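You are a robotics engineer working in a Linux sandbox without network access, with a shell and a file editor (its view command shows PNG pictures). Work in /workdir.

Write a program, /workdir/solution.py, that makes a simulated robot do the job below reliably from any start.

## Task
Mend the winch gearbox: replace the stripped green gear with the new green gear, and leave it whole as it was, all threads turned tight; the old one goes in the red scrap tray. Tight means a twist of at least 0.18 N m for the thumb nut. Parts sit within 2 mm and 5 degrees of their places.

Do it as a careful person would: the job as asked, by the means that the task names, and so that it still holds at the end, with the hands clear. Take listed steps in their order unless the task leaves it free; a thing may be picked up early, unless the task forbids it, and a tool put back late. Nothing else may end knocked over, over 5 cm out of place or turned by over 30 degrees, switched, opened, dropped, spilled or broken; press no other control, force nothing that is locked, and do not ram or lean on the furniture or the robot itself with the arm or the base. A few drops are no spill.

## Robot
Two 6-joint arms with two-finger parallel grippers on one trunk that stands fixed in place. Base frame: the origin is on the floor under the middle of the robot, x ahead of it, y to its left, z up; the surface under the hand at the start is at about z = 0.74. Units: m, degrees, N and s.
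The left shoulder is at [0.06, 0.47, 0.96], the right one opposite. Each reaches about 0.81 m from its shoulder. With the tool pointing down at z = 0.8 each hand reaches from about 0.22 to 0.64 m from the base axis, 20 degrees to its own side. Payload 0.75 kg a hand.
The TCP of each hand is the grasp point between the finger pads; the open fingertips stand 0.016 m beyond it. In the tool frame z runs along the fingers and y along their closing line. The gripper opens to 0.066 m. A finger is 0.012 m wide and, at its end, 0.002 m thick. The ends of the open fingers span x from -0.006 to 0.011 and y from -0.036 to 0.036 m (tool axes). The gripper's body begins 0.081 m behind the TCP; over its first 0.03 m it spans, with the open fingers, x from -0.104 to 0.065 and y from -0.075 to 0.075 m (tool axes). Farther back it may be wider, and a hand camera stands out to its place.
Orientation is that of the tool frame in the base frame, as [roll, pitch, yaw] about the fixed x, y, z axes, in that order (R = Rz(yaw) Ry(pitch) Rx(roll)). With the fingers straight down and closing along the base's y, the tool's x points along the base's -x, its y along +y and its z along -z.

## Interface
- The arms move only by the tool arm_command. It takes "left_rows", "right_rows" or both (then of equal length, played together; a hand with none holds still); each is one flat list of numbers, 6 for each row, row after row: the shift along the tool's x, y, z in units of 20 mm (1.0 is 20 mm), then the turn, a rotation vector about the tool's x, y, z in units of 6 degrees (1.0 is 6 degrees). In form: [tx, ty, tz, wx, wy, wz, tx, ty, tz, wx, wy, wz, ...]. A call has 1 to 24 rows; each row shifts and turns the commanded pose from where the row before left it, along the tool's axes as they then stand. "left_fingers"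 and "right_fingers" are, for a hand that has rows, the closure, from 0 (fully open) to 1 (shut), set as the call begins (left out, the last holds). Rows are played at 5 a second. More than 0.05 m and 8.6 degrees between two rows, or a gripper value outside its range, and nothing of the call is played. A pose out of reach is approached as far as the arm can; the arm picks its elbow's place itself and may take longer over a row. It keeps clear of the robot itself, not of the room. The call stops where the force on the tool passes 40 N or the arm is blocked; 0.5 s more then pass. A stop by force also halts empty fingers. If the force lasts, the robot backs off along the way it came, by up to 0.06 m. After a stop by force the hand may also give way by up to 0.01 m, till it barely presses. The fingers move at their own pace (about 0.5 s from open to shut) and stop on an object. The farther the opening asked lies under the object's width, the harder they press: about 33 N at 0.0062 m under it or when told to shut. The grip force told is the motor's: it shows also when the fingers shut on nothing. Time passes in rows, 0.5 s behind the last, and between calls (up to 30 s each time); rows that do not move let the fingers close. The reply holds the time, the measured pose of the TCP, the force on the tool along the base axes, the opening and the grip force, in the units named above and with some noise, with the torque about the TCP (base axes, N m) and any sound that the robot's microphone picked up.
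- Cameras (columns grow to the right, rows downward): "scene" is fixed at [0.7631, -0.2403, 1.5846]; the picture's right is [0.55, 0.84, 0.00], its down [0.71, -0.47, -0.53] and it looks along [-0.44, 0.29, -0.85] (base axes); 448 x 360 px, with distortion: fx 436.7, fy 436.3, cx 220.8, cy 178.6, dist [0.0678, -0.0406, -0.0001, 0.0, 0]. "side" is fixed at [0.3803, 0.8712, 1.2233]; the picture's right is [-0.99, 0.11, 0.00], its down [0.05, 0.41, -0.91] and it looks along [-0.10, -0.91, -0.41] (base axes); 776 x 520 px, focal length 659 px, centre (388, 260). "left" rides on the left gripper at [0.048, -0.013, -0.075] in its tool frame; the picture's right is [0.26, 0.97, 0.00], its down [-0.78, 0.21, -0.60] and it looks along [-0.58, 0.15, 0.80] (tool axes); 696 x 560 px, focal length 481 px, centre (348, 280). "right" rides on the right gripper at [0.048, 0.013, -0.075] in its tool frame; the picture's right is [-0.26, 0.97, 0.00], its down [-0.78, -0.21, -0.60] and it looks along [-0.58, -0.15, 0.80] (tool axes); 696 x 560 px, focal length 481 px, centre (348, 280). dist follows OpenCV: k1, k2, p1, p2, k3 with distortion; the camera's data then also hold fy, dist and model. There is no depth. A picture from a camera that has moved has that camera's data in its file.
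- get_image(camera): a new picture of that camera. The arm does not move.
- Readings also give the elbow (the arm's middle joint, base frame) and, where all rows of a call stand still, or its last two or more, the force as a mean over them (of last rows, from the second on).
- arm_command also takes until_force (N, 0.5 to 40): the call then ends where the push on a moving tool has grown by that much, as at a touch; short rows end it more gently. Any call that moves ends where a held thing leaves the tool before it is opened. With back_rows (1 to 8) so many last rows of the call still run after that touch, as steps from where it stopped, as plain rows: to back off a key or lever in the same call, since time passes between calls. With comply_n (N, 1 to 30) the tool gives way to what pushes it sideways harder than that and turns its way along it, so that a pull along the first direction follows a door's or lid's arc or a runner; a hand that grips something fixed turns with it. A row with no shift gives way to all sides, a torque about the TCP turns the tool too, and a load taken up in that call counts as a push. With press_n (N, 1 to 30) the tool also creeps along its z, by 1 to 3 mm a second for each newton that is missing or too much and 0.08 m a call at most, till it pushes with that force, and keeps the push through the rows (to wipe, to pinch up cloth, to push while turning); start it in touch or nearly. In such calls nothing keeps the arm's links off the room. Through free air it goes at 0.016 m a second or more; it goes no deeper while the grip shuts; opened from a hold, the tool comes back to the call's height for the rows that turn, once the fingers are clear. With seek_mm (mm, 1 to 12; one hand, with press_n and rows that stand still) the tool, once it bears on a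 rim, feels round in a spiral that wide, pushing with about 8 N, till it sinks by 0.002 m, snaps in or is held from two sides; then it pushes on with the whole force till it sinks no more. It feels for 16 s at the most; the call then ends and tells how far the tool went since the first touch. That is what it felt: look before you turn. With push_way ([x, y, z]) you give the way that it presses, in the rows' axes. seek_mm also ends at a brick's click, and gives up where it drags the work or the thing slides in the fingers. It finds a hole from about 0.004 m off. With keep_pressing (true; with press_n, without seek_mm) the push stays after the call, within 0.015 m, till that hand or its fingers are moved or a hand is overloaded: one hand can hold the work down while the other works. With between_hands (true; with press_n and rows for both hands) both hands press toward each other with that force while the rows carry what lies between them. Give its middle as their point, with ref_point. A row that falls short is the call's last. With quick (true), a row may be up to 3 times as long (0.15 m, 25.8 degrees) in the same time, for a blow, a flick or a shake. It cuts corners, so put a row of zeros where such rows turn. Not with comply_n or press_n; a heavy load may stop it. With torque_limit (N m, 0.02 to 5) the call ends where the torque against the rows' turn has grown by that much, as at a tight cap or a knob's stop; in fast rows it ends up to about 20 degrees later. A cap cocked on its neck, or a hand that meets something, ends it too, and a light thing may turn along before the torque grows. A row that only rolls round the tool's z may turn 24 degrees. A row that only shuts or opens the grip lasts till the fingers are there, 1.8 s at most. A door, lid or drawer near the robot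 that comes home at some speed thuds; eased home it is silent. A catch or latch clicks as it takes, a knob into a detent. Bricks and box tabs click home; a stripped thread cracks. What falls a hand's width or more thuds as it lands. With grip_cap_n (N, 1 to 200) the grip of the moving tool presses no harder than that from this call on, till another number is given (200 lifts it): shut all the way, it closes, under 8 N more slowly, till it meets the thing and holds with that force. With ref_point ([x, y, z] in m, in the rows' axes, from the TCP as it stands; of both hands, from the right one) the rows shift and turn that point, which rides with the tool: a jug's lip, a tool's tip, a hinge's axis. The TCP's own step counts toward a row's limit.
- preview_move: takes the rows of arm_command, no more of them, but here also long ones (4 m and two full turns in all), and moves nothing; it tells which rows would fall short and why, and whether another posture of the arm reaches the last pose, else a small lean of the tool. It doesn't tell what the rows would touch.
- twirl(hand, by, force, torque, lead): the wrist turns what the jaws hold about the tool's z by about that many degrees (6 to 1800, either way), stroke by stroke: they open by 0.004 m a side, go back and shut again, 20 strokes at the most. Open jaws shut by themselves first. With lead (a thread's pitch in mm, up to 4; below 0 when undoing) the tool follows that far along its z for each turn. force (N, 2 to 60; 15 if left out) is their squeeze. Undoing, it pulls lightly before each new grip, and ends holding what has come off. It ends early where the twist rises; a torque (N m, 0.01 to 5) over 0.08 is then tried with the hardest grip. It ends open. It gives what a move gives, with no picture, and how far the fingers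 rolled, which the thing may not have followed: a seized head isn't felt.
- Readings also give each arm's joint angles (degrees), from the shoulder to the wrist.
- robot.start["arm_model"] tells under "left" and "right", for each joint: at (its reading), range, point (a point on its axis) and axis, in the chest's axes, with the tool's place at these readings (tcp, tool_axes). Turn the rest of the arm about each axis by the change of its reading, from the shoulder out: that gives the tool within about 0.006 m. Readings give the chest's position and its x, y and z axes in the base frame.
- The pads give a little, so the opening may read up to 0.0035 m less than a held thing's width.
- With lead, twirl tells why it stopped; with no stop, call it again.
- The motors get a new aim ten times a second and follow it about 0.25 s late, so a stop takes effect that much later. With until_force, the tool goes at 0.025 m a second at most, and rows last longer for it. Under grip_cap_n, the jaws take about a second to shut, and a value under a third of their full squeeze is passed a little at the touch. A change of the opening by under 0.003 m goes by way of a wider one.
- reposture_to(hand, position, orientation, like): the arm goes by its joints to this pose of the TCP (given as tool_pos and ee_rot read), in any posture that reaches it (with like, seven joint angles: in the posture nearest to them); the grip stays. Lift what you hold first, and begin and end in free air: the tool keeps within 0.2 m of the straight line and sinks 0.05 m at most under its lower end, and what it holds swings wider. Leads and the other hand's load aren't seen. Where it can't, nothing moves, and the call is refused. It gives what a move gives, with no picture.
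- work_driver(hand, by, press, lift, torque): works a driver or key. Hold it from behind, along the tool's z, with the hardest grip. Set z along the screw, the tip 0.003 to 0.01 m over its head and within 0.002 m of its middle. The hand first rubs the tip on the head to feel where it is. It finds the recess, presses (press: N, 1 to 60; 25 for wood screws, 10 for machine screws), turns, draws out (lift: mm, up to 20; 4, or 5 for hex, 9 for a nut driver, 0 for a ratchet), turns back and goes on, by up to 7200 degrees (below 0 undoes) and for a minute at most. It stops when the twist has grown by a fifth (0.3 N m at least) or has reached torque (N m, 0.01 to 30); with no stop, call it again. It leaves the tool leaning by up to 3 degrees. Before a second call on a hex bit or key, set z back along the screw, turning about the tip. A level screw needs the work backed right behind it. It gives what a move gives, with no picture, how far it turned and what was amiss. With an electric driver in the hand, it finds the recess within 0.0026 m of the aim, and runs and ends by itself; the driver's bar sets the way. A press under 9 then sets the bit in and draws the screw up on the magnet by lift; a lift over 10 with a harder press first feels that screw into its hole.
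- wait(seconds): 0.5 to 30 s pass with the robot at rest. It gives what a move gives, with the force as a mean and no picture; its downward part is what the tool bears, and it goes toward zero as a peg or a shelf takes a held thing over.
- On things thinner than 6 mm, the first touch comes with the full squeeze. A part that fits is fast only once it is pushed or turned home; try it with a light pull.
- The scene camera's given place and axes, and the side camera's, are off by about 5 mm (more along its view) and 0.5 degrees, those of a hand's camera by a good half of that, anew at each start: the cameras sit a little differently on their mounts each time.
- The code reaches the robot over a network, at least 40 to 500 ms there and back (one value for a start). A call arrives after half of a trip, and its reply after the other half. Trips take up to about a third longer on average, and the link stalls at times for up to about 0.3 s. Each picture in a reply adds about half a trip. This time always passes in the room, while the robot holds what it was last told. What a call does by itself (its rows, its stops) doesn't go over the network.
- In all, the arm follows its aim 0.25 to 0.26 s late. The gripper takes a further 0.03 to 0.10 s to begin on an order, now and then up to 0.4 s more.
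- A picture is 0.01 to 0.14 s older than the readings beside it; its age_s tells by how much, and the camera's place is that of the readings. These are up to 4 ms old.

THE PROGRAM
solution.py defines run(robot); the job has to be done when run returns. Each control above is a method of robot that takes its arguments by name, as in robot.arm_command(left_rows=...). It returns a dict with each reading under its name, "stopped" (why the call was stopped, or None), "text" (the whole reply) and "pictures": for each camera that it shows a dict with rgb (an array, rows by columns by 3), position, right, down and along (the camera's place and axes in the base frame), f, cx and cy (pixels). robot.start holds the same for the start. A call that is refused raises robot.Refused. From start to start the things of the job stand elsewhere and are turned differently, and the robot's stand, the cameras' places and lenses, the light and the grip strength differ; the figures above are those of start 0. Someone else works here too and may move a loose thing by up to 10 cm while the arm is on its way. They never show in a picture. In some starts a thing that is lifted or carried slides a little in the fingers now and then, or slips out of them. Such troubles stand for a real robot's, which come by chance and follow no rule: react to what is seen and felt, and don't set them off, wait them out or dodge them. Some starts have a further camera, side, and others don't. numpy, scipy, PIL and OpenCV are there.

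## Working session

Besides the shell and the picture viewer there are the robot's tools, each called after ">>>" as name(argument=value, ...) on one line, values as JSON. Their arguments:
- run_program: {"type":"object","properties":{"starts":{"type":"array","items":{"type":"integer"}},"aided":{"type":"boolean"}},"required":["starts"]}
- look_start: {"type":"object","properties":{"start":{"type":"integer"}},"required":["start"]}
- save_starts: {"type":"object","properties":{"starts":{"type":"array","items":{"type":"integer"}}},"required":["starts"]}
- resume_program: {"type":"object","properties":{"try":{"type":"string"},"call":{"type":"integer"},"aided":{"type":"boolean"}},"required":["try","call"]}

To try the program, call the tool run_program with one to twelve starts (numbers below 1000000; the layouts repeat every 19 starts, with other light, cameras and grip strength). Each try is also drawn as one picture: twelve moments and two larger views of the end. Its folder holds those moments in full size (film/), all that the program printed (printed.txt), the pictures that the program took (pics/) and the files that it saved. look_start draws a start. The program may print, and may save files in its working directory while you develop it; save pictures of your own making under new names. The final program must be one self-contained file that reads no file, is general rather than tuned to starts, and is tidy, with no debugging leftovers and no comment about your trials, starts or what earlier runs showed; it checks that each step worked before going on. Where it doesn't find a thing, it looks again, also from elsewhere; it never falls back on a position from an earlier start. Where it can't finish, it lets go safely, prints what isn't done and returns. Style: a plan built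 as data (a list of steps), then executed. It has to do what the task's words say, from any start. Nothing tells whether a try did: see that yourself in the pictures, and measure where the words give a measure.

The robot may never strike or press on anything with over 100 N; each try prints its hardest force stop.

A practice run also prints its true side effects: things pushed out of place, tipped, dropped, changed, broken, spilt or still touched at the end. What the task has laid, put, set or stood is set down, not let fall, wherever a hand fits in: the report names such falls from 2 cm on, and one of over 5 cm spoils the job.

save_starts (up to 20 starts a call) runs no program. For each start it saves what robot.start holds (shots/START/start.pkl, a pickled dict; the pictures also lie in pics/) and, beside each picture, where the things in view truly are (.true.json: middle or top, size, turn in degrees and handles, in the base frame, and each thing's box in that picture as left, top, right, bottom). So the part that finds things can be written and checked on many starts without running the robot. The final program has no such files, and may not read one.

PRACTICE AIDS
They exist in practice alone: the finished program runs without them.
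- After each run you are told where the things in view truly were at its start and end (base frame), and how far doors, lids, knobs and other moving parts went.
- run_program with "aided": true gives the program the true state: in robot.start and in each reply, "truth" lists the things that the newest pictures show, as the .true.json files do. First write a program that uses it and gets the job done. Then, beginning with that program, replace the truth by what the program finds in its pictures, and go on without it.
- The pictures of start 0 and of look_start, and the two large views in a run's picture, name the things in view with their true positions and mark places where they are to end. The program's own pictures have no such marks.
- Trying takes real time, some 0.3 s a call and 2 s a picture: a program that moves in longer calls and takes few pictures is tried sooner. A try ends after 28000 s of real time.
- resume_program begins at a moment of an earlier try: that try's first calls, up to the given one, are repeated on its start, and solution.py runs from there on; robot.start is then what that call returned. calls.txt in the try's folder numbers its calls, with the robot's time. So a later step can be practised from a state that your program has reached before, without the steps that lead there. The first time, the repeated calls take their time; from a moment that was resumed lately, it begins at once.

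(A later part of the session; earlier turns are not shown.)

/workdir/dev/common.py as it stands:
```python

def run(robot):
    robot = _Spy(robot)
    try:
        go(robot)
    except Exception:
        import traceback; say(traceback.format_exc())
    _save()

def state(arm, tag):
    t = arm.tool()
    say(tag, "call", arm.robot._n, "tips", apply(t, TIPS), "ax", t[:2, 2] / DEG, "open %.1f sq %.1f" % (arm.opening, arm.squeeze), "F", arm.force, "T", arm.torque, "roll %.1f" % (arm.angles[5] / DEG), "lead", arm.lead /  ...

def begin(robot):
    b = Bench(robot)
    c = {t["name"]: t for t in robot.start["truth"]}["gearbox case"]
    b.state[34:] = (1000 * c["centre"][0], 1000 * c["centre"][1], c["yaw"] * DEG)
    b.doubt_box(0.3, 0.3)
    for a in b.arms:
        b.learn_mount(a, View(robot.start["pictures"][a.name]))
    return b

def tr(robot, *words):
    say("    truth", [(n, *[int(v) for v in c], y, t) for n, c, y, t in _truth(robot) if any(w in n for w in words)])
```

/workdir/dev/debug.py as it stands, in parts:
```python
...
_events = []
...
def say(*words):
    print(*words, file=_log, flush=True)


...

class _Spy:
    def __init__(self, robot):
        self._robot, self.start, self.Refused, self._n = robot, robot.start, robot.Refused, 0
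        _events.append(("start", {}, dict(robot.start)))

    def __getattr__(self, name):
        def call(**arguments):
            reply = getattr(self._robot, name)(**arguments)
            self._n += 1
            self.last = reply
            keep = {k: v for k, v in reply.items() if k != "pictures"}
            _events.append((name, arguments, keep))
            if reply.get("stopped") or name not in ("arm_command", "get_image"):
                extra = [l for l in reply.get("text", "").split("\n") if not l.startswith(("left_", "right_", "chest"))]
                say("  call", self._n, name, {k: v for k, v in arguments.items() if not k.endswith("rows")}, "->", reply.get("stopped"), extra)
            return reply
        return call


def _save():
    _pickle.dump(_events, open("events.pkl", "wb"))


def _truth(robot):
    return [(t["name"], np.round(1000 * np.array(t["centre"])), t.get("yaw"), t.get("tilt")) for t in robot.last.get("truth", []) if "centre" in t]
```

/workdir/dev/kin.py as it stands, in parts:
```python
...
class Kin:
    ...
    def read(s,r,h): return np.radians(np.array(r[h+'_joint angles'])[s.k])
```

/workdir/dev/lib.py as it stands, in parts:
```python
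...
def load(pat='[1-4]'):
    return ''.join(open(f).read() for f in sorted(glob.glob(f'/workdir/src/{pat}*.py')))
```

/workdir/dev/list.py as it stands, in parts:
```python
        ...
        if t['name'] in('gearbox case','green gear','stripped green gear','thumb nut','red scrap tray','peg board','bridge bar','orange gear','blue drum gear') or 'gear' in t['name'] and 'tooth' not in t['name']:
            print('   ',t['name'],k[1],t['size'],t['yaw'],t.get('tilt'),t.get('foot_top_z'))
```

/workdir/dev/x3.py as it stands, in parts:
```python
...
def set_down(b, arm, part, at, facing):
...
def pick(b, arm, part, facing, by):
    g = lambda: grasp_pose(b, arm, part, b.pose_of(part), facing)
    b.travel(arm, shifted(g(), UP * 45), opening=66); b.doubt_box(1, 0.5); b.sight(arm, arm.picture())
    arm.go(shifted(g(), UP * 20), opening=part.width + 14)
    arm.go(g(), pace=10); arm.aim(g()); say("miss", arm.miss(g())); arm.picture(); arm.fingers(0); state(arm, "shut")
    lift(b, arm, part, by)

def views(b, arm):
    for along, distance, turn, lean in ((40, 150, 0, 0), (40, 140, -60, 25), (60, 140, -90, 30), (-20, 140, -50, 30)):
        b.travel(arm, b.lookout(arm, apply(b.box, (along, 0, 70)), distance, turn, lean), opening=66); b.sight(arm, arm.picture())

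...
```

```bash
cd /workdir; grep -v turned runs/010_start0/log.txt | cut -c1-300
```

```text
n001_sight score 0.55 n 1156 [ 4.9  -5.16  1.61] [ 0.95 -2.9  -1.64]
n002_sight score 0.57 n 855 [-0.08  0.25 -0.06] [ 0.01 -0.01 -0.03]
n003_sight score 0.51 n 755 [ 0.27 -0.32  0.63] [-0.09  0.04 -0.19]
n004_sight score 0.54 n 953 [ 0.05  0.15 -0.08] [ 0.02 -0.06  0.04]
n005_sight score 0.50 n 613 [-0.26  0.56  0.7 ] [-0.38  0.01 -0.11]
lifted call 50 tips [475.34 138.57 855.66] ax [-0.96  0.54] open 26.4 sq 32.8 F [ 2.6 -2.3 -6.1] T [-0.14 -0.32  0.03] roll 155.4 lead [-0.03 -0.9  -0.84 -0.05  0.6  -0.24]
n006_sight score 0.63 n 179 [-0.34 -0.69  0.21] [ 0.04 -0.11 -0.35]
n007_measure_motor-end_nut score 0.38 n 66 [ 0.61 -0.1   0.36] [-0.12  0.85 -0.  ]
in hand [ 0.99 -0.14 19.93] [ -0.82  -0.24 -57.29]
    truth [('gearbox case', 437, 46, 786, -113.0, 0), ('green gear', 413, 346, 764, -134.0, 16), ('blue drum gear', 416, -4, 804, -113.0, 0), ('bridge bar', 437, 46, 822, -113.0, 0), ('thumb nut', 475, 139, 857, -108.0, 1), ('thumb nut', 399, -46, 832, -113.0, 0), ('stripped green gear', 432, 29, 80
miss [-0.52 -0.68 -0.84]
down call 54 tips [371.34 200.2  744.78] ax [ 0.45 -0.82] open 26.4 sq 32.8 F [-3.6  2.5  7.2] T [ 0.22  0.16 -0.04] roll 0.4 lead [ 0.02  0.79  0.29 -0.2  -0.39  0.08]
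n008_measure_motor-end_nut score 0.55 n 88 [ 0.75 -0.32  0.06] [ 0.1   0.46 -0.  ]
lies [371.22 200.36 740.06] 0.472389242161167
    truth [('gearbox case', 437, 46, 786, -113.0, 0), ('green gear', 413, 346, 764, -134.0, 16), ('blue drum gear', 416, -4, 804, -113.0, 0), ('bridge bar', 437, 46, 822, -113.0, 0), ('thumb nut', 370, 200, 747, 95.0, 0), ('thumb nut', 399, -46, 832, -113.0, 0), ('stripped green gear', 432, 29, 800,
n009_sight score 0.45 n 1070 [-1.76 -0.11  0.14] [0.41 1.2  2.18]
n010_sight score 0.52 n 728 [ 0.14 -0.04 -0.42] [ 0.48  0.72 -0.1 ]
n011_sight score 0.44 n 819 [ 0.68 -0.34 -0.36] [-0.14  0.16 -0.17]
n012_sight score 0.53 n 895 [ 0.51 -0.06  0.1 ] [0.06 0.25 0.04]
n013_sight score 0.54 n 211 [-0.07  0.37  0.07] [0.03 0.34 0.04]
lifted call 108 tips [400.12 -45.32 855.55] ax [-0.31 -0.33] open 26.4 sq 32.9 F [ 1.8  2.4 -6. ] T [ 0.07 -0.25  0.03] roll -152.9 lead [ 0.01 -1.1  -0.55  0.07  0.5   0.02]
n014_sight score 0.56 n 250 [0.18 0.02 0.44] [-0.26 -0.06  0.16]
n015_measure_drum-end_nut score 0.37 n 60 [-0.3   0.49  0.39] [-0.51 -0.72 -0.  ]
in hand [-0.84 -0.21 21.48] [ -0.93  -0.62 -57.28]
    truth [('gearbox case', 437, 46, 786, -113.0, 0), ('green gear', 413, 346, 764, -134.0, 16), ('blue drum gear', 416, -4, 804, -113.0, 0), ('bridge bar', 437, 46, 822, -113.0, 0), ('thumb nut', 370, 200, 747, 95.0, 0), ('thumb nut', 399, -46, 856, -110.0, 0), ('stripped green gear', 432, 28, 800,
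miss [ 0.75 -1.23 -0.21]
down call 112 tips [518.37 -89.16 745.68] ax [0.88 0.21] open 26.4 sq 32.9 F [-11.1  -9.4   5.2] T [-0.04  0.25 -0.02] roll 2.9 lead [-0.09  0.39  0.83 -0.27 -0.66 -0.24]
n016_measure_drum-end_nut score 0.52 n 89 [-0.01  0.04 -0.07] [ 0.14  0.06 -0.  ]
lies [519.22 -88.71 739.93] 0.14945210624849678
    truth [('gearbox case', 437, 46, 786, -113.0, 0), ('green gear', 413, 346, 764, -134.0, 16), ('blue drum gear', 416, -4, 804, -113.0, 0), ('bridge bar', 437, 46, 822, -113.0, 0), ('thumb nut', 370, 200, 747, 95.0, 0), ('thumb nut', 519, -89, 747, 83.0, 0), ('stripped green gear', 432, 28, 800, -
Traceback (most recent call last):
  File "solution.py", line 1000, in run
    go(robot)
    ~~^^^^^^^
  File "solution.py", line 1070, in go
    pick(b, R, P["bridge bar"], yaw + 180, 25); set_down(b, R, P["bridge bar"], (440, -310), 10)
    ~~~~^^^^^^^^^^^^^^^^^^^^^^^^^^^^^^^^^^^^^^
  File "solution.py", line 1057, in pick
    b.travel(arm, shifted(g(), UP * 45), opening=66); b.doubt_box(1, 0.5); b.sight(arm, arm.picture())
    ~~~~~~~~^^^^^^^^^^^^^^^^^^^^^^^^^^^^^^^^^^^^^^^^
  File "solution.py", line 923, in travel
    arm.go(*way, pose, **options)
    ~~~~~~^^^^^^^^^^^^^^^^^^^^^^^
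  File "solution.py", line 774, in go
    if not self.follow(self.path_to(poses, pace or (22 if self.holding else 36)), rest, **options):
                       ~~~~~~~~~~~~^^^^^^^^^^^^^^^^^^^^^^^^^^^^^^^^^^^^^^^^^^^^^
  File "solution.py", line 760, in path_to
    raise Trouble(f"the {self.name} hand cannot reach {np.round(pose[:3, 3])}")
<run_path>.Trouble: the right hand cannot reach [438.  46. 881.]
```

```bash
cd /workdir; df -h /workdir /tmp | cat; du -sh runs; python3 - <<'E'
import pickle
ev=pickle.load(open('runs/010_start0/events.pkl','rb'))
for t in ev[0][2]['truth']: print(t['name'],t.get('size'),t.get('centre'),t.get('foot_top_z'))
s=open('dev/debug.py').read()
old=s[s.index("class _Spy"):s.index("def _save")]
new='''_REPLAY = None


class _Spy:
    def __init__(self, robot):
        self._robot, self.start, self.Refused, self._n, self._old = robot, robot.start, getattr(robot, "Refused", Exception), 0, []
        if _REPLAY:
            self._old = _pickle.load(open("/workdir/runs/%s/events.pkl" % _REPLAY[0], "rb"))[:_REPLAY[1] + 1]
            self.start = self._old[0][2]
        _events.append(("start", {}, dict(self.start)))

    def __getattr__(self, name):
        def call(**arguments):
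            self._n += 1
            if self._n < len(self._old):
                assert self._old[self._n][0] == name, ("replay differs", self._n, name)
                reply = dict(self._old[self._n][2])
                reply["pictures"] = {c: dict(p, rgb=cv2.imdecode(p["rgb"], 1)) for c, p in reply.get("pictures", {}).items()}
            else:
                reply = getattr(self._robot, name)(**arguments)
            self.last = reply
            keep = dict(reply)
            keep["pictures"] = {c: dict(p, rgb=cv2.imencode(".jpg", p["rgb"], [1, 97, cv2.IMWRITE_JPEG_SAMPLING_FACTOR, cv2.IMWRITE_JPEG_SAMPLING_FACTOR_444])[1]) for c, p in (reply.get("pictures") or {}).items()}
            if self._n < len(self._old):
                keep = self._old[self._n][2]
            else:
                reply = dict(reply, pictures={c: dict(p, rgb=cv2.imdecode(p["rgb"], 1)) for c, p in keep["pictures"].items()}) if _LOSSY else reply
            _events.append((name, arguments, keep))
            if reply.get("stopped") or name not in ("arm_command", "get_image"):
                extra = [l for l in reply.get("text", "").split("\\n") if not l.startswith(("left", "right", "chest"))]
                say("  call", self._n, name, {k: v for k, v in arguments.items() if not k.endswith("rows")}, "->", reply.get("stopped"), extra)
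            return reply
        return call


_LOSSY = True


'''
open('dev/debug.py','w').write(s.replace(old,new))
E
cat > dev/build.sh <<'E'
#!/bin/bash
# [R=run,call] build.sh experiment.py
cd /workdir; cat src/[1-9]*.py dev/debug.py "$@" > solution.py
if [ -n "$R" ]; then echo "_REPLAY = ('${R%,*}', ${R#*,})" >> solution.py; fi
python3 -m py_compile solution.py && rm -rf __pycache__
E
python3 - <<'E'
s=open('/workdir/dev/x3.py').read()
s=s[:s.index('    pick(b, R, P["bridge bar"]')]+'''    pick(b, L, P["bridge bar"], yaw, 25); set_down(b, L, P["bridge bar"], (370, 290), -90)
    views(b, R)
    pick(b, R, P["drum gear"], yaw + 180, 45); set_down(b, R, P["drum gear"], (420, -290), 10)
    pick(b, L, P["stripped gear"], yaw, 55)
    TAB = P["stripped gear"]; set_down(b, L, TAB, (520, 200), -40)
    views(b, R)
'''
s=s.replace('*[int(v) for v in c]','*[int(v) for v in c]')
open('/workdir/dev/x3.py','w').write(s)
s=open('/workdir/dev/common.py').read()
s=s.replace('say("    truth", [(n, *[int(v) for v in c], y, t) for n, c, y, t in _truth(robot) if any(w in n for w in words)])','say("    truth", "; ".join("%s %d %d %d y%d t%d" % (n[:6], *c, y, t or 0) for n, c, y, t in _truth(robot) if any(w in n for w in words)))')
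open('/workdir/dev/common.py','w').write(s)
E
dev/build.sh dev/common.py dev/x3.py
```

```text
Filesystem      Size  Used Avail Use% Mounted on
/dev/vda        252G  2.0G   80G   3% /
/dev/vda        252G  2.0G   80G   3% /
399M	runs
gearbox case [0.23, 0.08, 0.093] [0.437, 0.046, 0.786] [0.74, 0.833]
orange gear [0.055, 0.056, 0.043] [0.444, 0.063, 0.795] [0.774, 0.817]
green gear [0.055, 0.056, 0.034] [0.413, 0.346, 0.764] [0.737, 0.791]
blue drum gear [0.055, 0.056, 0.025] [0.416, -0.004, 0.804] [0.792, 0.817]
bridge bar [0.224, 0.02, 0.008] [0.437, 0.046, 0.822] [0.818, 0.826]
thumb nut [0.027, 0.027, 0.013] [0.475, 0.138, 0.832] [0.826, 0.839]
thumb nut [0.027, 0.027, 0.013] [0.398, -0.046, 0.832] [0.826, 0.839]
stripped green gear [0.055, 0.051, 0.034] [0.432, 0.028, 0.8] [0.783, 0.817]
winch scrap [0.114, 0.114] None None
red scrap tray [0.12, 0.12, 0.03] [0.438, -0.162, 0.755] [0.74, 0.77]
peg board [0.09, 0.17, 0.024] [0.446, 0.295, 0.752] [0.74, 0.764]
model wheel [0.056, 0.056, 0.022] [0.644, -0.05, 0.755] [0.744, 0.766]
nine-hole beam [0.089, 0.01, 0.01] [0.61, -0.21, 0.745] [0.74, 0.75]
wheels tray [0.19, 0.13, 0.04] [0.67, -0.05, 0.76] [0.74, 0.78]
thirty-six-tooth gear [0.046, 0.046, 0.006] [0.63, 0.111, 0.747] [0.744, 0.75]
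twenty-four-tooth gear [0.031, 0.031, 0.006] [0.63, 0.17, 0.747] [0.744, 0.75]
```

>>> run_program(starts=[0], aided=true)

```text
start 0: the program ran to its end; ended at 385 s after 181 calls; force stops 1, the hardest at 40 N; side effects: none; picture: runs/011_start0/film.png
truly, at the start (base frame, m): gearbox case middle [0.437, 0.046, 0.786], turned -113.0 degrees; orange gear middle [0.444, 0.063, 0.795], turned -113.0 degrees; green gear middle [0.413, 0.346, 0.764], turned -134.0 degrees; blue drum gear middle [0.416, -0.004, 0.804], turned -113.0 degrees; bridge bar middle [0.437, 0.046, 0.822], turned -113.0 degrees; thumb nut middle [0.475, 0.138, 0.832], turned -113.0 degrees; thumb nut middle [0.398, -0.046, 0.832], turned -113.0 degrees; stripped green gear middle [0.432, 0.028, 0.8], turned -113.0 degrees; winch scrap top [0.438, -0.162, 0.744], turned -102.0 degrees; red scrap tray middle [0.438, -0.162, 0.755], turned -102.0 degrees; peg board middle [0.446, 0.295, 0.752], turned -75.0 degrees; model wheel middle [0.644, -0.05, 0.755], turned -58.0 degrees; nine-hole beam middle [0.61, -0.21, 0.745], turned -28.0 degrees; wheels tray middle [0.67, -0.05, 0.76], turned -90.0 degrees; thirty-six-tooth gear middle [0.63, 0.111, 0.747], turned -78.0 degrees; twenty-four-tooth gear middle [0.63, 0.17, 0.747], turned -50.0 degrees
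truly, at the end (base frame, m): gearbox case middle [0.436, 0.046, 0.786], turned -113.0 degrees; orange gear middle [0.443, 0.062, 0.795], turned -113.0 degrees; green gear middle [0.413, 0.347, 0.764], turned -134.0 degrees; blue drum gear middle [0.417, -0.288, 0.752], turned -170.0 degrees; bridge bar middle [0.37, 0.286, 0.755], turned -90.0 degrees; thumb nut middle [0.37, 0.197, 0.747], turned 95.0 degrees; thumb nut middle [0.518, -0.089, 0.747], turned 84.0 degrees; stripped green gear middle [0.519, 0.203, 0.757], turned -40.0 degrees; winch scrap top [0.438, -0.162, 0.744], turned -102.0 degrees; peg board middle [0.448, 0.294, 0.752], turned -75.0 degrees; red scrap tray middle [0.438, -0.162, 0.755], turned -102.0 degrees; thirty-six-tooth gear middle [0.63, 0.111, 0.747], turned -78.0 degrees; twenty-four-tooth gear middle [0.63, 0.17, 0.747], turned -50.0 degrees; model wheel middle [0.644, -0.05, 0.755], turned -58.0 degrees; gears tray middle [0.66, 0.17, 0.76], turned -90.0 degrees; forty-tooth gear middle [0.63, 0.229, 0.747], turned -126.0 degrees
truly, parts that move: generator crank turns from 0 (shut) to 360 (open) degrees: -0 at the start, -0 to -0 on the way, -0 at the end
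```

```bash
cd /workdir; grep -v turned runs/011_start0/log.txt | cut -c1-260 | sed -n '27,$p'
```

```text
down call 108 tips [517.99 -89.   744.99] ax [1.77 1.55] open 26.4 sq 32.9 F [-7.2 -5.9  6.4] T [-0.12  0.28 -0.05] roll 2.5 lead [-0.11  0.51  0.66 -0.34 -0.67 -0.02]
n016_measure_drum-end_nut score 0.52 n 90 [0.   0.04 0.23] [-0.26  0.23 -0.  ]
lies [518.69 -88.44 740.23] 0.3457751102729102
    truth gearbo 436 46 786 y-112 t0; green  413 346 764 y-134 t16; blue d 415 -5 804 y-113 t0; bridge 436 45 822 y-112 t0; thumb  369 198 747 y95 t0; thumb  518 -89 747 y84 t0; stripp 431 28 800 y-113 t0
n017_sight score 0.53 n 672 [ 0.93  0.43 -0.25] [ 0.06  0.31 -0.14]
miss [-1.37 -0.13 -0.47]
shut call 122 tips [437.33  45.58 819.94] ax [-0.26  0.08] open 19.2 sq 33.1 F [-11.7  11.8  -0.4] T [-0.17 -0.26  0.01] roll -64.4 lead [ 0.01  0.28  0.06  0.16 -0.19  0.02]
lifted call 123 tips [436.77  46.73 840.01] ax [-0.57  0.58] open 19.2 sq 32.7 F [ 1.4 -2.3 -7.5] T [-0.3  -0.19  0.03] roll -64.2 lead [-0.   -1.48 -0.28  0.13  0.08 -0.13]
n018_sight score 0.50 n 202 [-0.02 -0.18  0.28] [ 0.2   0.12 -0.05]
n019_measure_bridge_bar score 0.69 n 96 [ 0.64 -0.41  0.52] [ 0.42  0.74 -0.12]
in hand [-0.84 -0.05 17.42] [ -0.13   0.57 -57.29]
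    truth gearbo 436 46 786 y-113 t0; green  413 346 764 y-134 t16; blue d 415 -5 804 y-113 t0; bridge 436 46 842 y-112 t1; thumb  369 198 747 y95 t0; thumb  518 -89 747 y84 t0; stripp 431 28 800 y-113 t0
miss [-1.16  3.36 -8.04]
down call 126 tips [371.2  287.48 749.46] ax [ 1.06 -0.78] open 19.2 sq 33.0 F [-10.6   7.3  27.1] T [0.22 0.46 0.06] roll -59.7 lead [-0.03  2.18 -0.21 -0.53 -0.95  0.12]
  call 127 arm_command {'left_fingers': 0.48484848484848486} -> stopped in row 1 (left hand): the force on the tool passed its limit at 40 N (the readings are from after the stop); the commanded pose is now the measured one ['clock: 276.1', 'stops so far: 1, t
n020_measure_bridge_bar score 0.68 n 155 [ 0.35 -0.96  9.34] [-1.73 -0.56 -0.32]
lies [371.56 285.54 749.34] 1.8135427219901812
    truth gearbo 436 46 786 y-113 t0; green  413 347 764 y-134 t15; blue d 415 -5 804 y-113 t0; bridge 370 286 755 y-90 t2; thumb  370 197 747 y95 t1; thumb  518 -89 747 y84 t0; stripp 431 28 800 y-113 t0
n021_sight score 0.44 n 1223 [-0.44 -0.67  0.35] [-0.12  0.05  0.1 ]
n022_sight score 0.39 n 823 [ 0.48 -0.48 -0.14] [-0.13 -0.07 -0.06]
n023_sight score 0.37 n 894 [0.26 0.3  0.31] [ 0.19 -0.05  0.11]
n024_sight score 0.39 n 804 [-0.35 -0.41 -0.08] [ 0.09 -0.05  0.3 ]
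n025_sight score 0.44 n 1087 [0.03 0.45 0.3 ] [-0.09  0.06  0.17]
miss [-0.2  -0.4   1.05]
shut call 146 tips [416.28  -4.11 804.46] ax [ 0.29 -0.13] open 27.0 sq 32.7 F [ 9.  13.1  5.5] T [-0.28  0.21 -0.01] roll -11.4 lead [ 0.04  0.45  0.06  0.19  0.19 -0.01]
lifted call 147 tips [415.09  -5.07 845.61] ax [-0.02 -0.56] open 27.0 sq 32.4 F [ 2.3  2.8 -6. ] T [ 0.13 -0.23 -0.01] roll -11.4 lead [ 0.   -1.16 -0.43  0.19  0.1  -0.06]
n026_sight score 0.56 n 112 [-0.51 -0.19  0.03] [ 0.1  -0.1  -0.36]
n027_measure_drum_gear score 0.52 n 175 [ 0.22  0.44 -0.5 ] [-0.23  0.41 -0.61]
in hand [ 0.04  0.48 28.95] [ -0.36  -0.62 -57.29]
    truth gearbo 436 46 786 y-113 t0; green  413 347 764 y-134 t15; blue d 414 -5 846 y-113 t0; bridge 370 286 755 y-90 t2; thumb  370 197 747 y95 t1; thumb  518 -89 747 y84 t0; stripp 431 28 800 y-113 t0
miss [ 3.05 -2.4   0.62]
down call 151 tips [ 416.97 -287.94  752.33] ax [-0.04  0.39] open 27.0 sq 32.7 F [-4.3 -2.2  4.9] T [-0.18  0.23 -0.06] roll 19.5 lead [ 0.24  0.75 -0.15 -1.44 -0.04  0.65]
n028_measure_drum_gear score 0.47 n 287 [ 0.08 -0.15 -0.92] [ 0.13  1.55 -0.28]
lies [ 416.58 -287.51  739.08] 1.550499875184541
    truth gearbo 436 46 786 y-113 t0; green  413 347 764 y-134 t15; blue d 417 -288 752 y-170 t0; bridge 370 286 755 y-90 t2; thumb  370 197 747 y95 t1; thumb  518 -89 747 y84 t0; stripp 431 28 800 y-113 t0
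n029_sight score 0.47 n 673 [ 0.75 -0.02  0.17] [ 0.33  0.38 -0.2 ]
miss [-0.92 -0.87  1.25]
shut call 165 tips [429.83  29.63 804.57] ax [-0.45  0.67] open 12.0 sq 32.8 F [-10.7  11.6  -0.3] T [-0.19 -0.25  0.  ] roll -62.7 lead [ 0.09 -0.07  0.38  0.31 -0.37  0.07]
lifted call 166 tips [429.49  30.77 852.46] ax [-0.8   1.32] open 12.0 sq 33.4 F [ 3.6 -3.8 -6.1] T [-0.18 -0.31 -0.02] roll -62.5 lead [ 0.08 -1.61 -0.05  0.2   0.02 -0.09]
n030_sight score 0.62 n 109 [-0.17 -0.14 -0.23] [ 0.03  0.31 -0.05]
n031_measure_stripped_gear score 0.39 n 159 [-0.   -0.41  0.05] [-1.4  -0.17 -0.18]
in hand [-2.    0.48 37.5 ] [  1.66  -1.37 -57.26]
    truth gearbo 436 46 786 y-113 t0; green  413 347 764 y-134 t15; blue d 417 -288 752 y-170 t0; bridge 370 286 755 y-90 t2; thumb  370 197 747 y95 t1; thumb  518 -89 747 y84 t0; stripp 431 29 849 y-112 t1
miss [0.29 0.16 0.42]
down call 169 tips [518.68 200.75 761.13] ax [-2.35 -0.37] open 12.0 sq 33.2 F [-0.9  1.8  6.3] T [ 0.18  0.15 -0.03] roll -10.9 lead [ 0.29  0.71  0.32 -0.44 -0.23  0.47]
n032_measure_stripped_gear score 0.45 n 293 [ 0.24 -0.13 -2.62] [ 0.34  0.35 -0.05]
lies [519.78 199.66 737.38] 0.4854794902929067
    truth gearbo 436 46 786 y-113 t0; green  413 347 764 y-134 t15; blue d 417 -288 752 y-170 t0; bridge 370 286 755 y-90 t2; thumb  370 197 747 y95 t1; thumb  518 -89 747 y84 t0; stripp 519 203 757 y-40 t0
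n033_sight score 0.44 n 877 [-0.59 -0.16  0.31] [-0.14 -0.03 -0.13]
n034_sight score 0.41 n 456 [-0.08 -0.34 -0.49] [0.17 0.07 0.3 ]
n035_sight score 0.41 n 509 [ 0.65 -0.21 -0.3 ] [ 0.23  0.28 -0.16]
n036_sight score 0.42 n 594 [-0.46 -0.7  -0.98] [0.19 0.49 0.26]
```

```bash
cd /workdir && ls && wc -l src/*.py dev/*.py && cat src/10_base.py src/20_shapes.py
```

```text
dev
pics
runs
shots
solution.py
src
start0
  112 src/10_base.py
  179 src/20_shapes.py
  273 src/30_vision.py
  238 src/40_arm.py
  145 src/50_bench.py
   12 dev/a1.py
   25 dev/a2.py
   23 dev/a3.py
   31 dev/a4.py
    8 dev/a5.py
    8 dev/a6.py
   28 dev/a7.py
   57 dev/a8.py
   18 dev/a9.py
   24 dev/common.py
   11 dev/crop.py
   67 dev/debug.py
    8 dev/draw.py
   23 dev/e2.py
   17 dev/exp_head.py
   41 dev/kin.py
    3 dev/lib.py
   11 dev/list.py
   10 dev/m.py
   10 dev/mont.py
   14 dev/plot.py
   12 dev/reach.py
    9 dev/t1.py
   17 dev/t2.py
   32 dev/t3.py
   14 dev/t4.py
   11 dev/t5.py
   18 dev/t6.py
  155 dev/v0.py
   35 dev/x1.py
   33 dev/x2.py
   56 dev/x3.py
 1788 total
"""Mends the winch gearbox: swaps the stripped green gear for the new one.

Lengths are in mm and angles in degrees unless said otherwise; poses are 4 x 4 matrices.
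The parts are found by fitting their known shapes to the hand cameras' pictures, and each
picture of the gearbox also calibrates the arm that took it.
"""
import copy
import itertools

import cv2
import numpy as np
from scipy.optimize import minimize
from scipy.spatial.transform import Rotation

TABLE = 740.0
X, Y, UP = np.eye(3)
DEG = np.pi / 180


class Trouble(Exception):
    """A step did not work."""


# ---------------------------------------------------------------- poses

def rot(vector):
    return cv2.Rodrigues(np.asarray(vector, float))[0]


def rotvec(matrix):
    return Rotation.from_matrix(matrix).as_rotvec()


def frame(rotation=np.eye(3), at=(0, 0, 0)):
    pose = np.eye(4)
    pose[:3, :3], pose[:3, 3] = rotation, at
    return pose


def inv(pose):
    return frame(pose[:3, :3].T, -pose[:3, :3].T @ pose[:3, 3])


def apply(pose, points):
    return np.asarray(points, float) @ pose[:3, :3].T + pose[:3, 3]


def upright(at, yaw=0.0):
    return frame(rot(UP * yaw * DEG), at)


def shifted(pose, by):
    return frame(pose[:3, :3], pose[:3, 3] + by)


def twist(six, pivot):
    """The motion that turns about pivot by six[3:] (radians) and shifts by six[:3]."""
    turn = rot(six[3:])
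    return frame(turn, pivot - turn @ pivot + six[:3])


def untwist(motion, pivot):
    return np.r_[apply(motion, pivot) - pivot, rotvec(motion[:3, :3])]


def between(a, b, share):
    return twist(untwist(b @ inv(a), a[:3, 3]) * share, a[:3, 3]) @ a


def unit(vector):
    return vector / (np.linalg.norm(vector, axis=-1, keepdims=True) + 1e-12)


def heading(angle):
    return np.array([np.cos(angle * DEG), np.sin(angle * DEG), 0.0])


def azimuth(vector):
    return np.arctan2(vector[1], vector[0]) / DEG


def wrap(angle, period=360.0):
    return (angle + period / 2) % period - period / 2


def tilt(pose):
    return np.arccos(np.clip(pose[2, 2], -1, 1)) / DEG


def levelled(pose):
    """The pose with its z set straight up by the shortest turn."""
    turn = unit(np.cross(pose[:3, 2], UP)) * tilt(pose) * DEG
    return frame(rot(turn) @ pose[:3, :3], pose[:3, 3])


def hand_down(facing, lean=0.0):
    """Tool axes with the fingers down, the camera looking toward facing, and the tips leaning that way."""
    return rot(UP * facing * DEG) @ rot(-Y * lean * DEG) @ np.diag([-1.0, 1.0, -1.0])


def spread(shift, turn, axes=np.eye(3)):
    """Covariance of a twist from its deviations (mm, degrees) along the given axes."""
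    both = np.kron(np.eye(2), axes)
    return both @ np.diag(np.r_[np.ones(3) * shift, np.ones(3) * turn * DEG] ** 2) @ both.T


def lever(offset):
    """Carries a twist to a pivot that lies offset away."""
    carry = np.eye(6)
    carry[:3, 3:] = np.cross(np.eye(3), offset).T
    return carry


# ---------------------------------------------------------------- shapes

class Solid:
    """An upright prism, with points and outward normals round its outline."""
    hollow = False
    teeth = 0
    flanks = 0

    def __init__(self, centre, size, low, high, top=True, bottom=True):
        self.centre, self.size, self.low, self.high = np.array(centre, float), size, low, high
        self.top, self.bottom = top, bottom

    def span(self, points, eye):
        """The stretch of each ray from a point to the eye that lies between the end faces."""
        way = eye - points
        rise = np.where(np.abs(way[:, 2]) < 1e-9, 1e-9, way[:, 2])
        a, b = (self.low - points[:, 2]) / rise, (self.high - points[:, 2]) / rise
        return (np.maximum(np.minimum(a, b), 0), np.minimum(np.maximum(a, b), 1),
                points[:, :2] - self.centre, way[:, :2] + 1e-9)

    def edges(self, eye):
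        """Rows of point, outward normal, tangent and weight for the edges that face the eye."""
        count = len(self.points)
        front = ((eye[:2] - self.points) * self.normals).sum(1) > 0
        normals = np.c_[self.normals, np.zeros(count)]
        tangents = np.cross(UP, normals)
        rows = []
        for height, open_face, wanted in ((self.high, eye[2] > self.high, self.top),
                                          (self.low, eye[2] < self.low, self.bottom)):
            if self.hollow:
                weight = np.full(count, 1.0 * open_face)
            else:
                weight = np.where(front, 0.5, 1.0) if open_face else 1.0 * front
            rows.append(np.c_[self.points, np.full(count, height), normals, tangents, weight * wanted])
        away = eye[:2] - self.centre
        if self.flanks and np.linalg.norm(away) > 1.5 * self.size:
            for side in (-1, 1):
                normal = heading(azimuth(away) + side * np.arccos(self.size / np.linalg.norm(away)) / DEG)
                for share in (np.arange(self.flanks) + 0.5) / self.flanks:
                    height = self.low + share * (self.high - self.low)
                    rows.append(np.r_[self.centre + self.size * normal[:2], height, normal, UP, 1.0][None])
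        return np.vstack(rows)

    def corners(self):
        return np.vstack([np.c_[self.points, np.full(len(self.points), z)] for z in (self.low, self.high)])


class Round(Solid):
    def __init__(self, centre, radius, low, high, **edges):
        super().__init__(centre, radius, low, high, **edges)
        angles = np.linspace(0, 2 * np.pi, int(10 + 2.5 * radius), endpoint=False)
        self.normals = np.c_[np.cos(angles), np.sin(angles)]
        self.points = self.centre + radius * self.normals
        self.flanks = int((high - low) / 2.5)

    def hides(self, points, eye):
        first, last, start, way = self.span(points, eye)
        nearest = np.clip(-(start * way).sum(1) / (way * way).sum(1), first, last)
        return (last > first) & (np.linalg.norm(start + nearest[:, None] * way, axis=1) < self.size)


class Hole(Round):
    hollow = True

    def __init__(self, centre, radius, low, high):
        super().__init__(centre, radius, low - 0.3, high + 0.01)
        self.flanks = 0

    def hides(self, points, eye):
        return np.zeros(len(points), bool)


class Block(Solid):
    def __init__(self, half, low, high, **edges):
        super().__init__((0, 0), np.array(half, float), low, high, **edges)
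        points, normals = [], []
        for normal in np.vstack([np.eye(2), -np.eye(2)]):
            along = np.abs(normal[::-1])
            reach = along @ self.size - 3
            for offset in np.linspace(-reach, reach, int(reach / 1.8) + 2):
                points.append(normal * self.size + offset * along)
                normals.append(normal)
        self.points, self.normals = np.array(points), np.array(normals)

    def hides(self, points, eye):
        first, last, start, way = self.span(points, eye)
        a, b = (-self.size - start) / way, (self.size - start) / way
        return np.maximum(first, np.minimum(a, b).max(1)) < np.minimum(last, np.maximum(a, b).min(1))


class Toothed(Round):
    """A spur gear; phase is the angle of a tooth."""
    PROFILES = {26: ((23.5, 1.8), (26.0, 1.42), (27.9, 0.55)), 10: ((7.7, 1.35), (9.8, 1.55), (11.8, 0.6))}

    def __init__(self, centre, teeth, low, high, phase, worn=(0, 0)):
        super().__init__(centre, self.PROFILES[teeth][-1][0], low, high)
        self.teeth, self.worn, self.flanks = teeth, worn, 0
        self.set_phase(phase)

    def set_phase(self, phase):
        self.phase = phase
        radii, halves = np.array(self.PROFILES[self.teeth]).T
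        radii, halves = np.r_[radii, radii[::-1]], np.r_[-halves, halves[::-1]]
        middles = wrap(phase + np.arange(self.teeth) * 360 / self.teeth)[:, None]
        left = np.where((self.worn[0] < middles) & (middles < self.worn[1]), 0.2, 1.0)
        self.angles = (middles * DEG + np.arcsin(halves / radii)).ravel()
        self.radii = (radii[0] + (radii - radii[0]) * left).ravel()
        outline = np.c_[np.cos(self.angles), np.sin(self.angles)] * self.radii[:, None]
        sides = np.roll(outline, -1, 0) - outline
        self.points = self.centre + outline + sides / 2
        self.normals = unit(np.c_[sides[:, 1], -sides[:, 0]])

    def hides(self, points, eye):
        hit = super().hides(points, eye)
        if hit.any():
            first, last, start, way = self.span(points[hit], eye)
            shares = first[:, None] + (last - first)[:, None] * np.linspace(0, 1, 10)
            path = start[:, None] + shares[..., None] * way[:, None]
            rim = np.interp(np.arctan2(path[..., 1], path[..., 0]), self.angles, self.radii, period=2 * np.pi)
            hit[hit] = (np.linalg.norm(path, axis=2) < rim).any(1)
        return hit


class Part:
    """A rigid thing. Its origin is the middle of its underside; seat is its place in the gearbox."""

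    def __init__(self, name, solids, seat, width=0.0, bite=0.0, radius=0.0, colour=None):
        self.name, self.solids, self.seat = name, solids, np.array(seat, float)
        self.width, self.bite, self.radius, self.colour = width, bite, radius, colour
        self.height = max(solid.high for solid in solids)
        self.pose = None
        self.mounted = True
        self.hand = None
        self.in_hand = None


AXLE_TOP, STUD_TOP = 83.0, 93.0
WHEEL_PHASE = 180 / 26


def make_parts():
    """The gearbox as it stands at first: x runs along the bar toward the drum, z up from the table."""
    mid = (0, 0)
    case = [Block((114.5, 39.6), 6, 30.5, bottom=False),
            Toothed((-18, 0), 26, 34.5, 42, WHEEL_PHASE), Toothed((-18, 0), 10, 42, 50.8, 0),
            Round((-18, 0), 6.5, 50.8, 77), Toothed((-54, 0), 10, 35, 42, 0), Round((-54, 0), 3, 42, 44)]
    for end in (-1, 1):
        case += [Round((100 * end, 0), 7, 30.5, 78), Round((100 * end, 0), 3, 78, STUD_TOP, bottom=False)]
        case += [Round((104.5 * end, 29.8 * side), 3.1, 30.5, 33.3, bottom=False) for side in (-1, 1)]
    case += [Round((x, 0), 2.5, low, AXLE_TOP, bottom=False) for x, low in ((-18, 77), (18, 43), (54, 52))]

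    def green(worn):
        return [Toothed(mid, 26, 0.5, 8, WHEEL_PHASE, worn), Toothed(mid, 10, 8, 16.8, 0),
                Round(mid, 6.5, 16.8, 34), Hole(mid, 3, 0, 34)]

    def nut(name, x):
        return Part(name, [Round(mid, 13.5, 0.3, 12.1), Hole(mid, 4.2, 0, 12.1)], (x, 0, 86), 26.6, 7.5, 14)

    drum = [Toothed(mid, 26, 0.5, 8, WHEEL_PHASE), Round(mid, 13.9, 8, 23, top=False),
            Round(mid, 15, 23, 25), Hole(mid, 3, 0, 25)]
    bar = [Block((112, 10.05), 0.3, 8)] + [Hole((x, 0), 3.3, 0, 8) for x in (-54, -18, 18, 54)]
    bar += [Hole((x, 0), 3.8, 0, 8) for x in (-100, 100)]
    parts = [Part("case", case, (0, 0, 0)),
             nut("drum-end nut", 100), nut("motor-end nut", -100),
             Part("bridge bar", bar, (0, 0, 78), 20, 6.5, 113),
             Part("drum gear", drum, (54, 0, 52), 29, 11, 28, "blue"),
             Part("stripped gear", green((-150, -45)), (18, 0, 43), 13, 12, 28, "green"),
             Part("new gear", green((0, 0)), (18, 0, 43), 13, 12, 28, "green")]
    parts[-1].mounted = False
    return {part.name: part for part in parts}


def finger_corners(side, opening):
    """Corners of a finger in the tool frame, at its tip and 46 mm behind: inner -x, inner +x, outer +x, outer -x."""
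    tip = [(-1.6, 0, 16), (8.3, 0, 16), (8.3, 2.05, 16), (-1.6, 2.05, 16)]
    root = [(-18.2, 4.5, -30), (17.5, 4.5, -30), (17.5, 22.05, -30), (-18.2, 22.05, -30)]
    return (np.array([tip, root]) + Y * opening / 2) * (1, side, 1)
```

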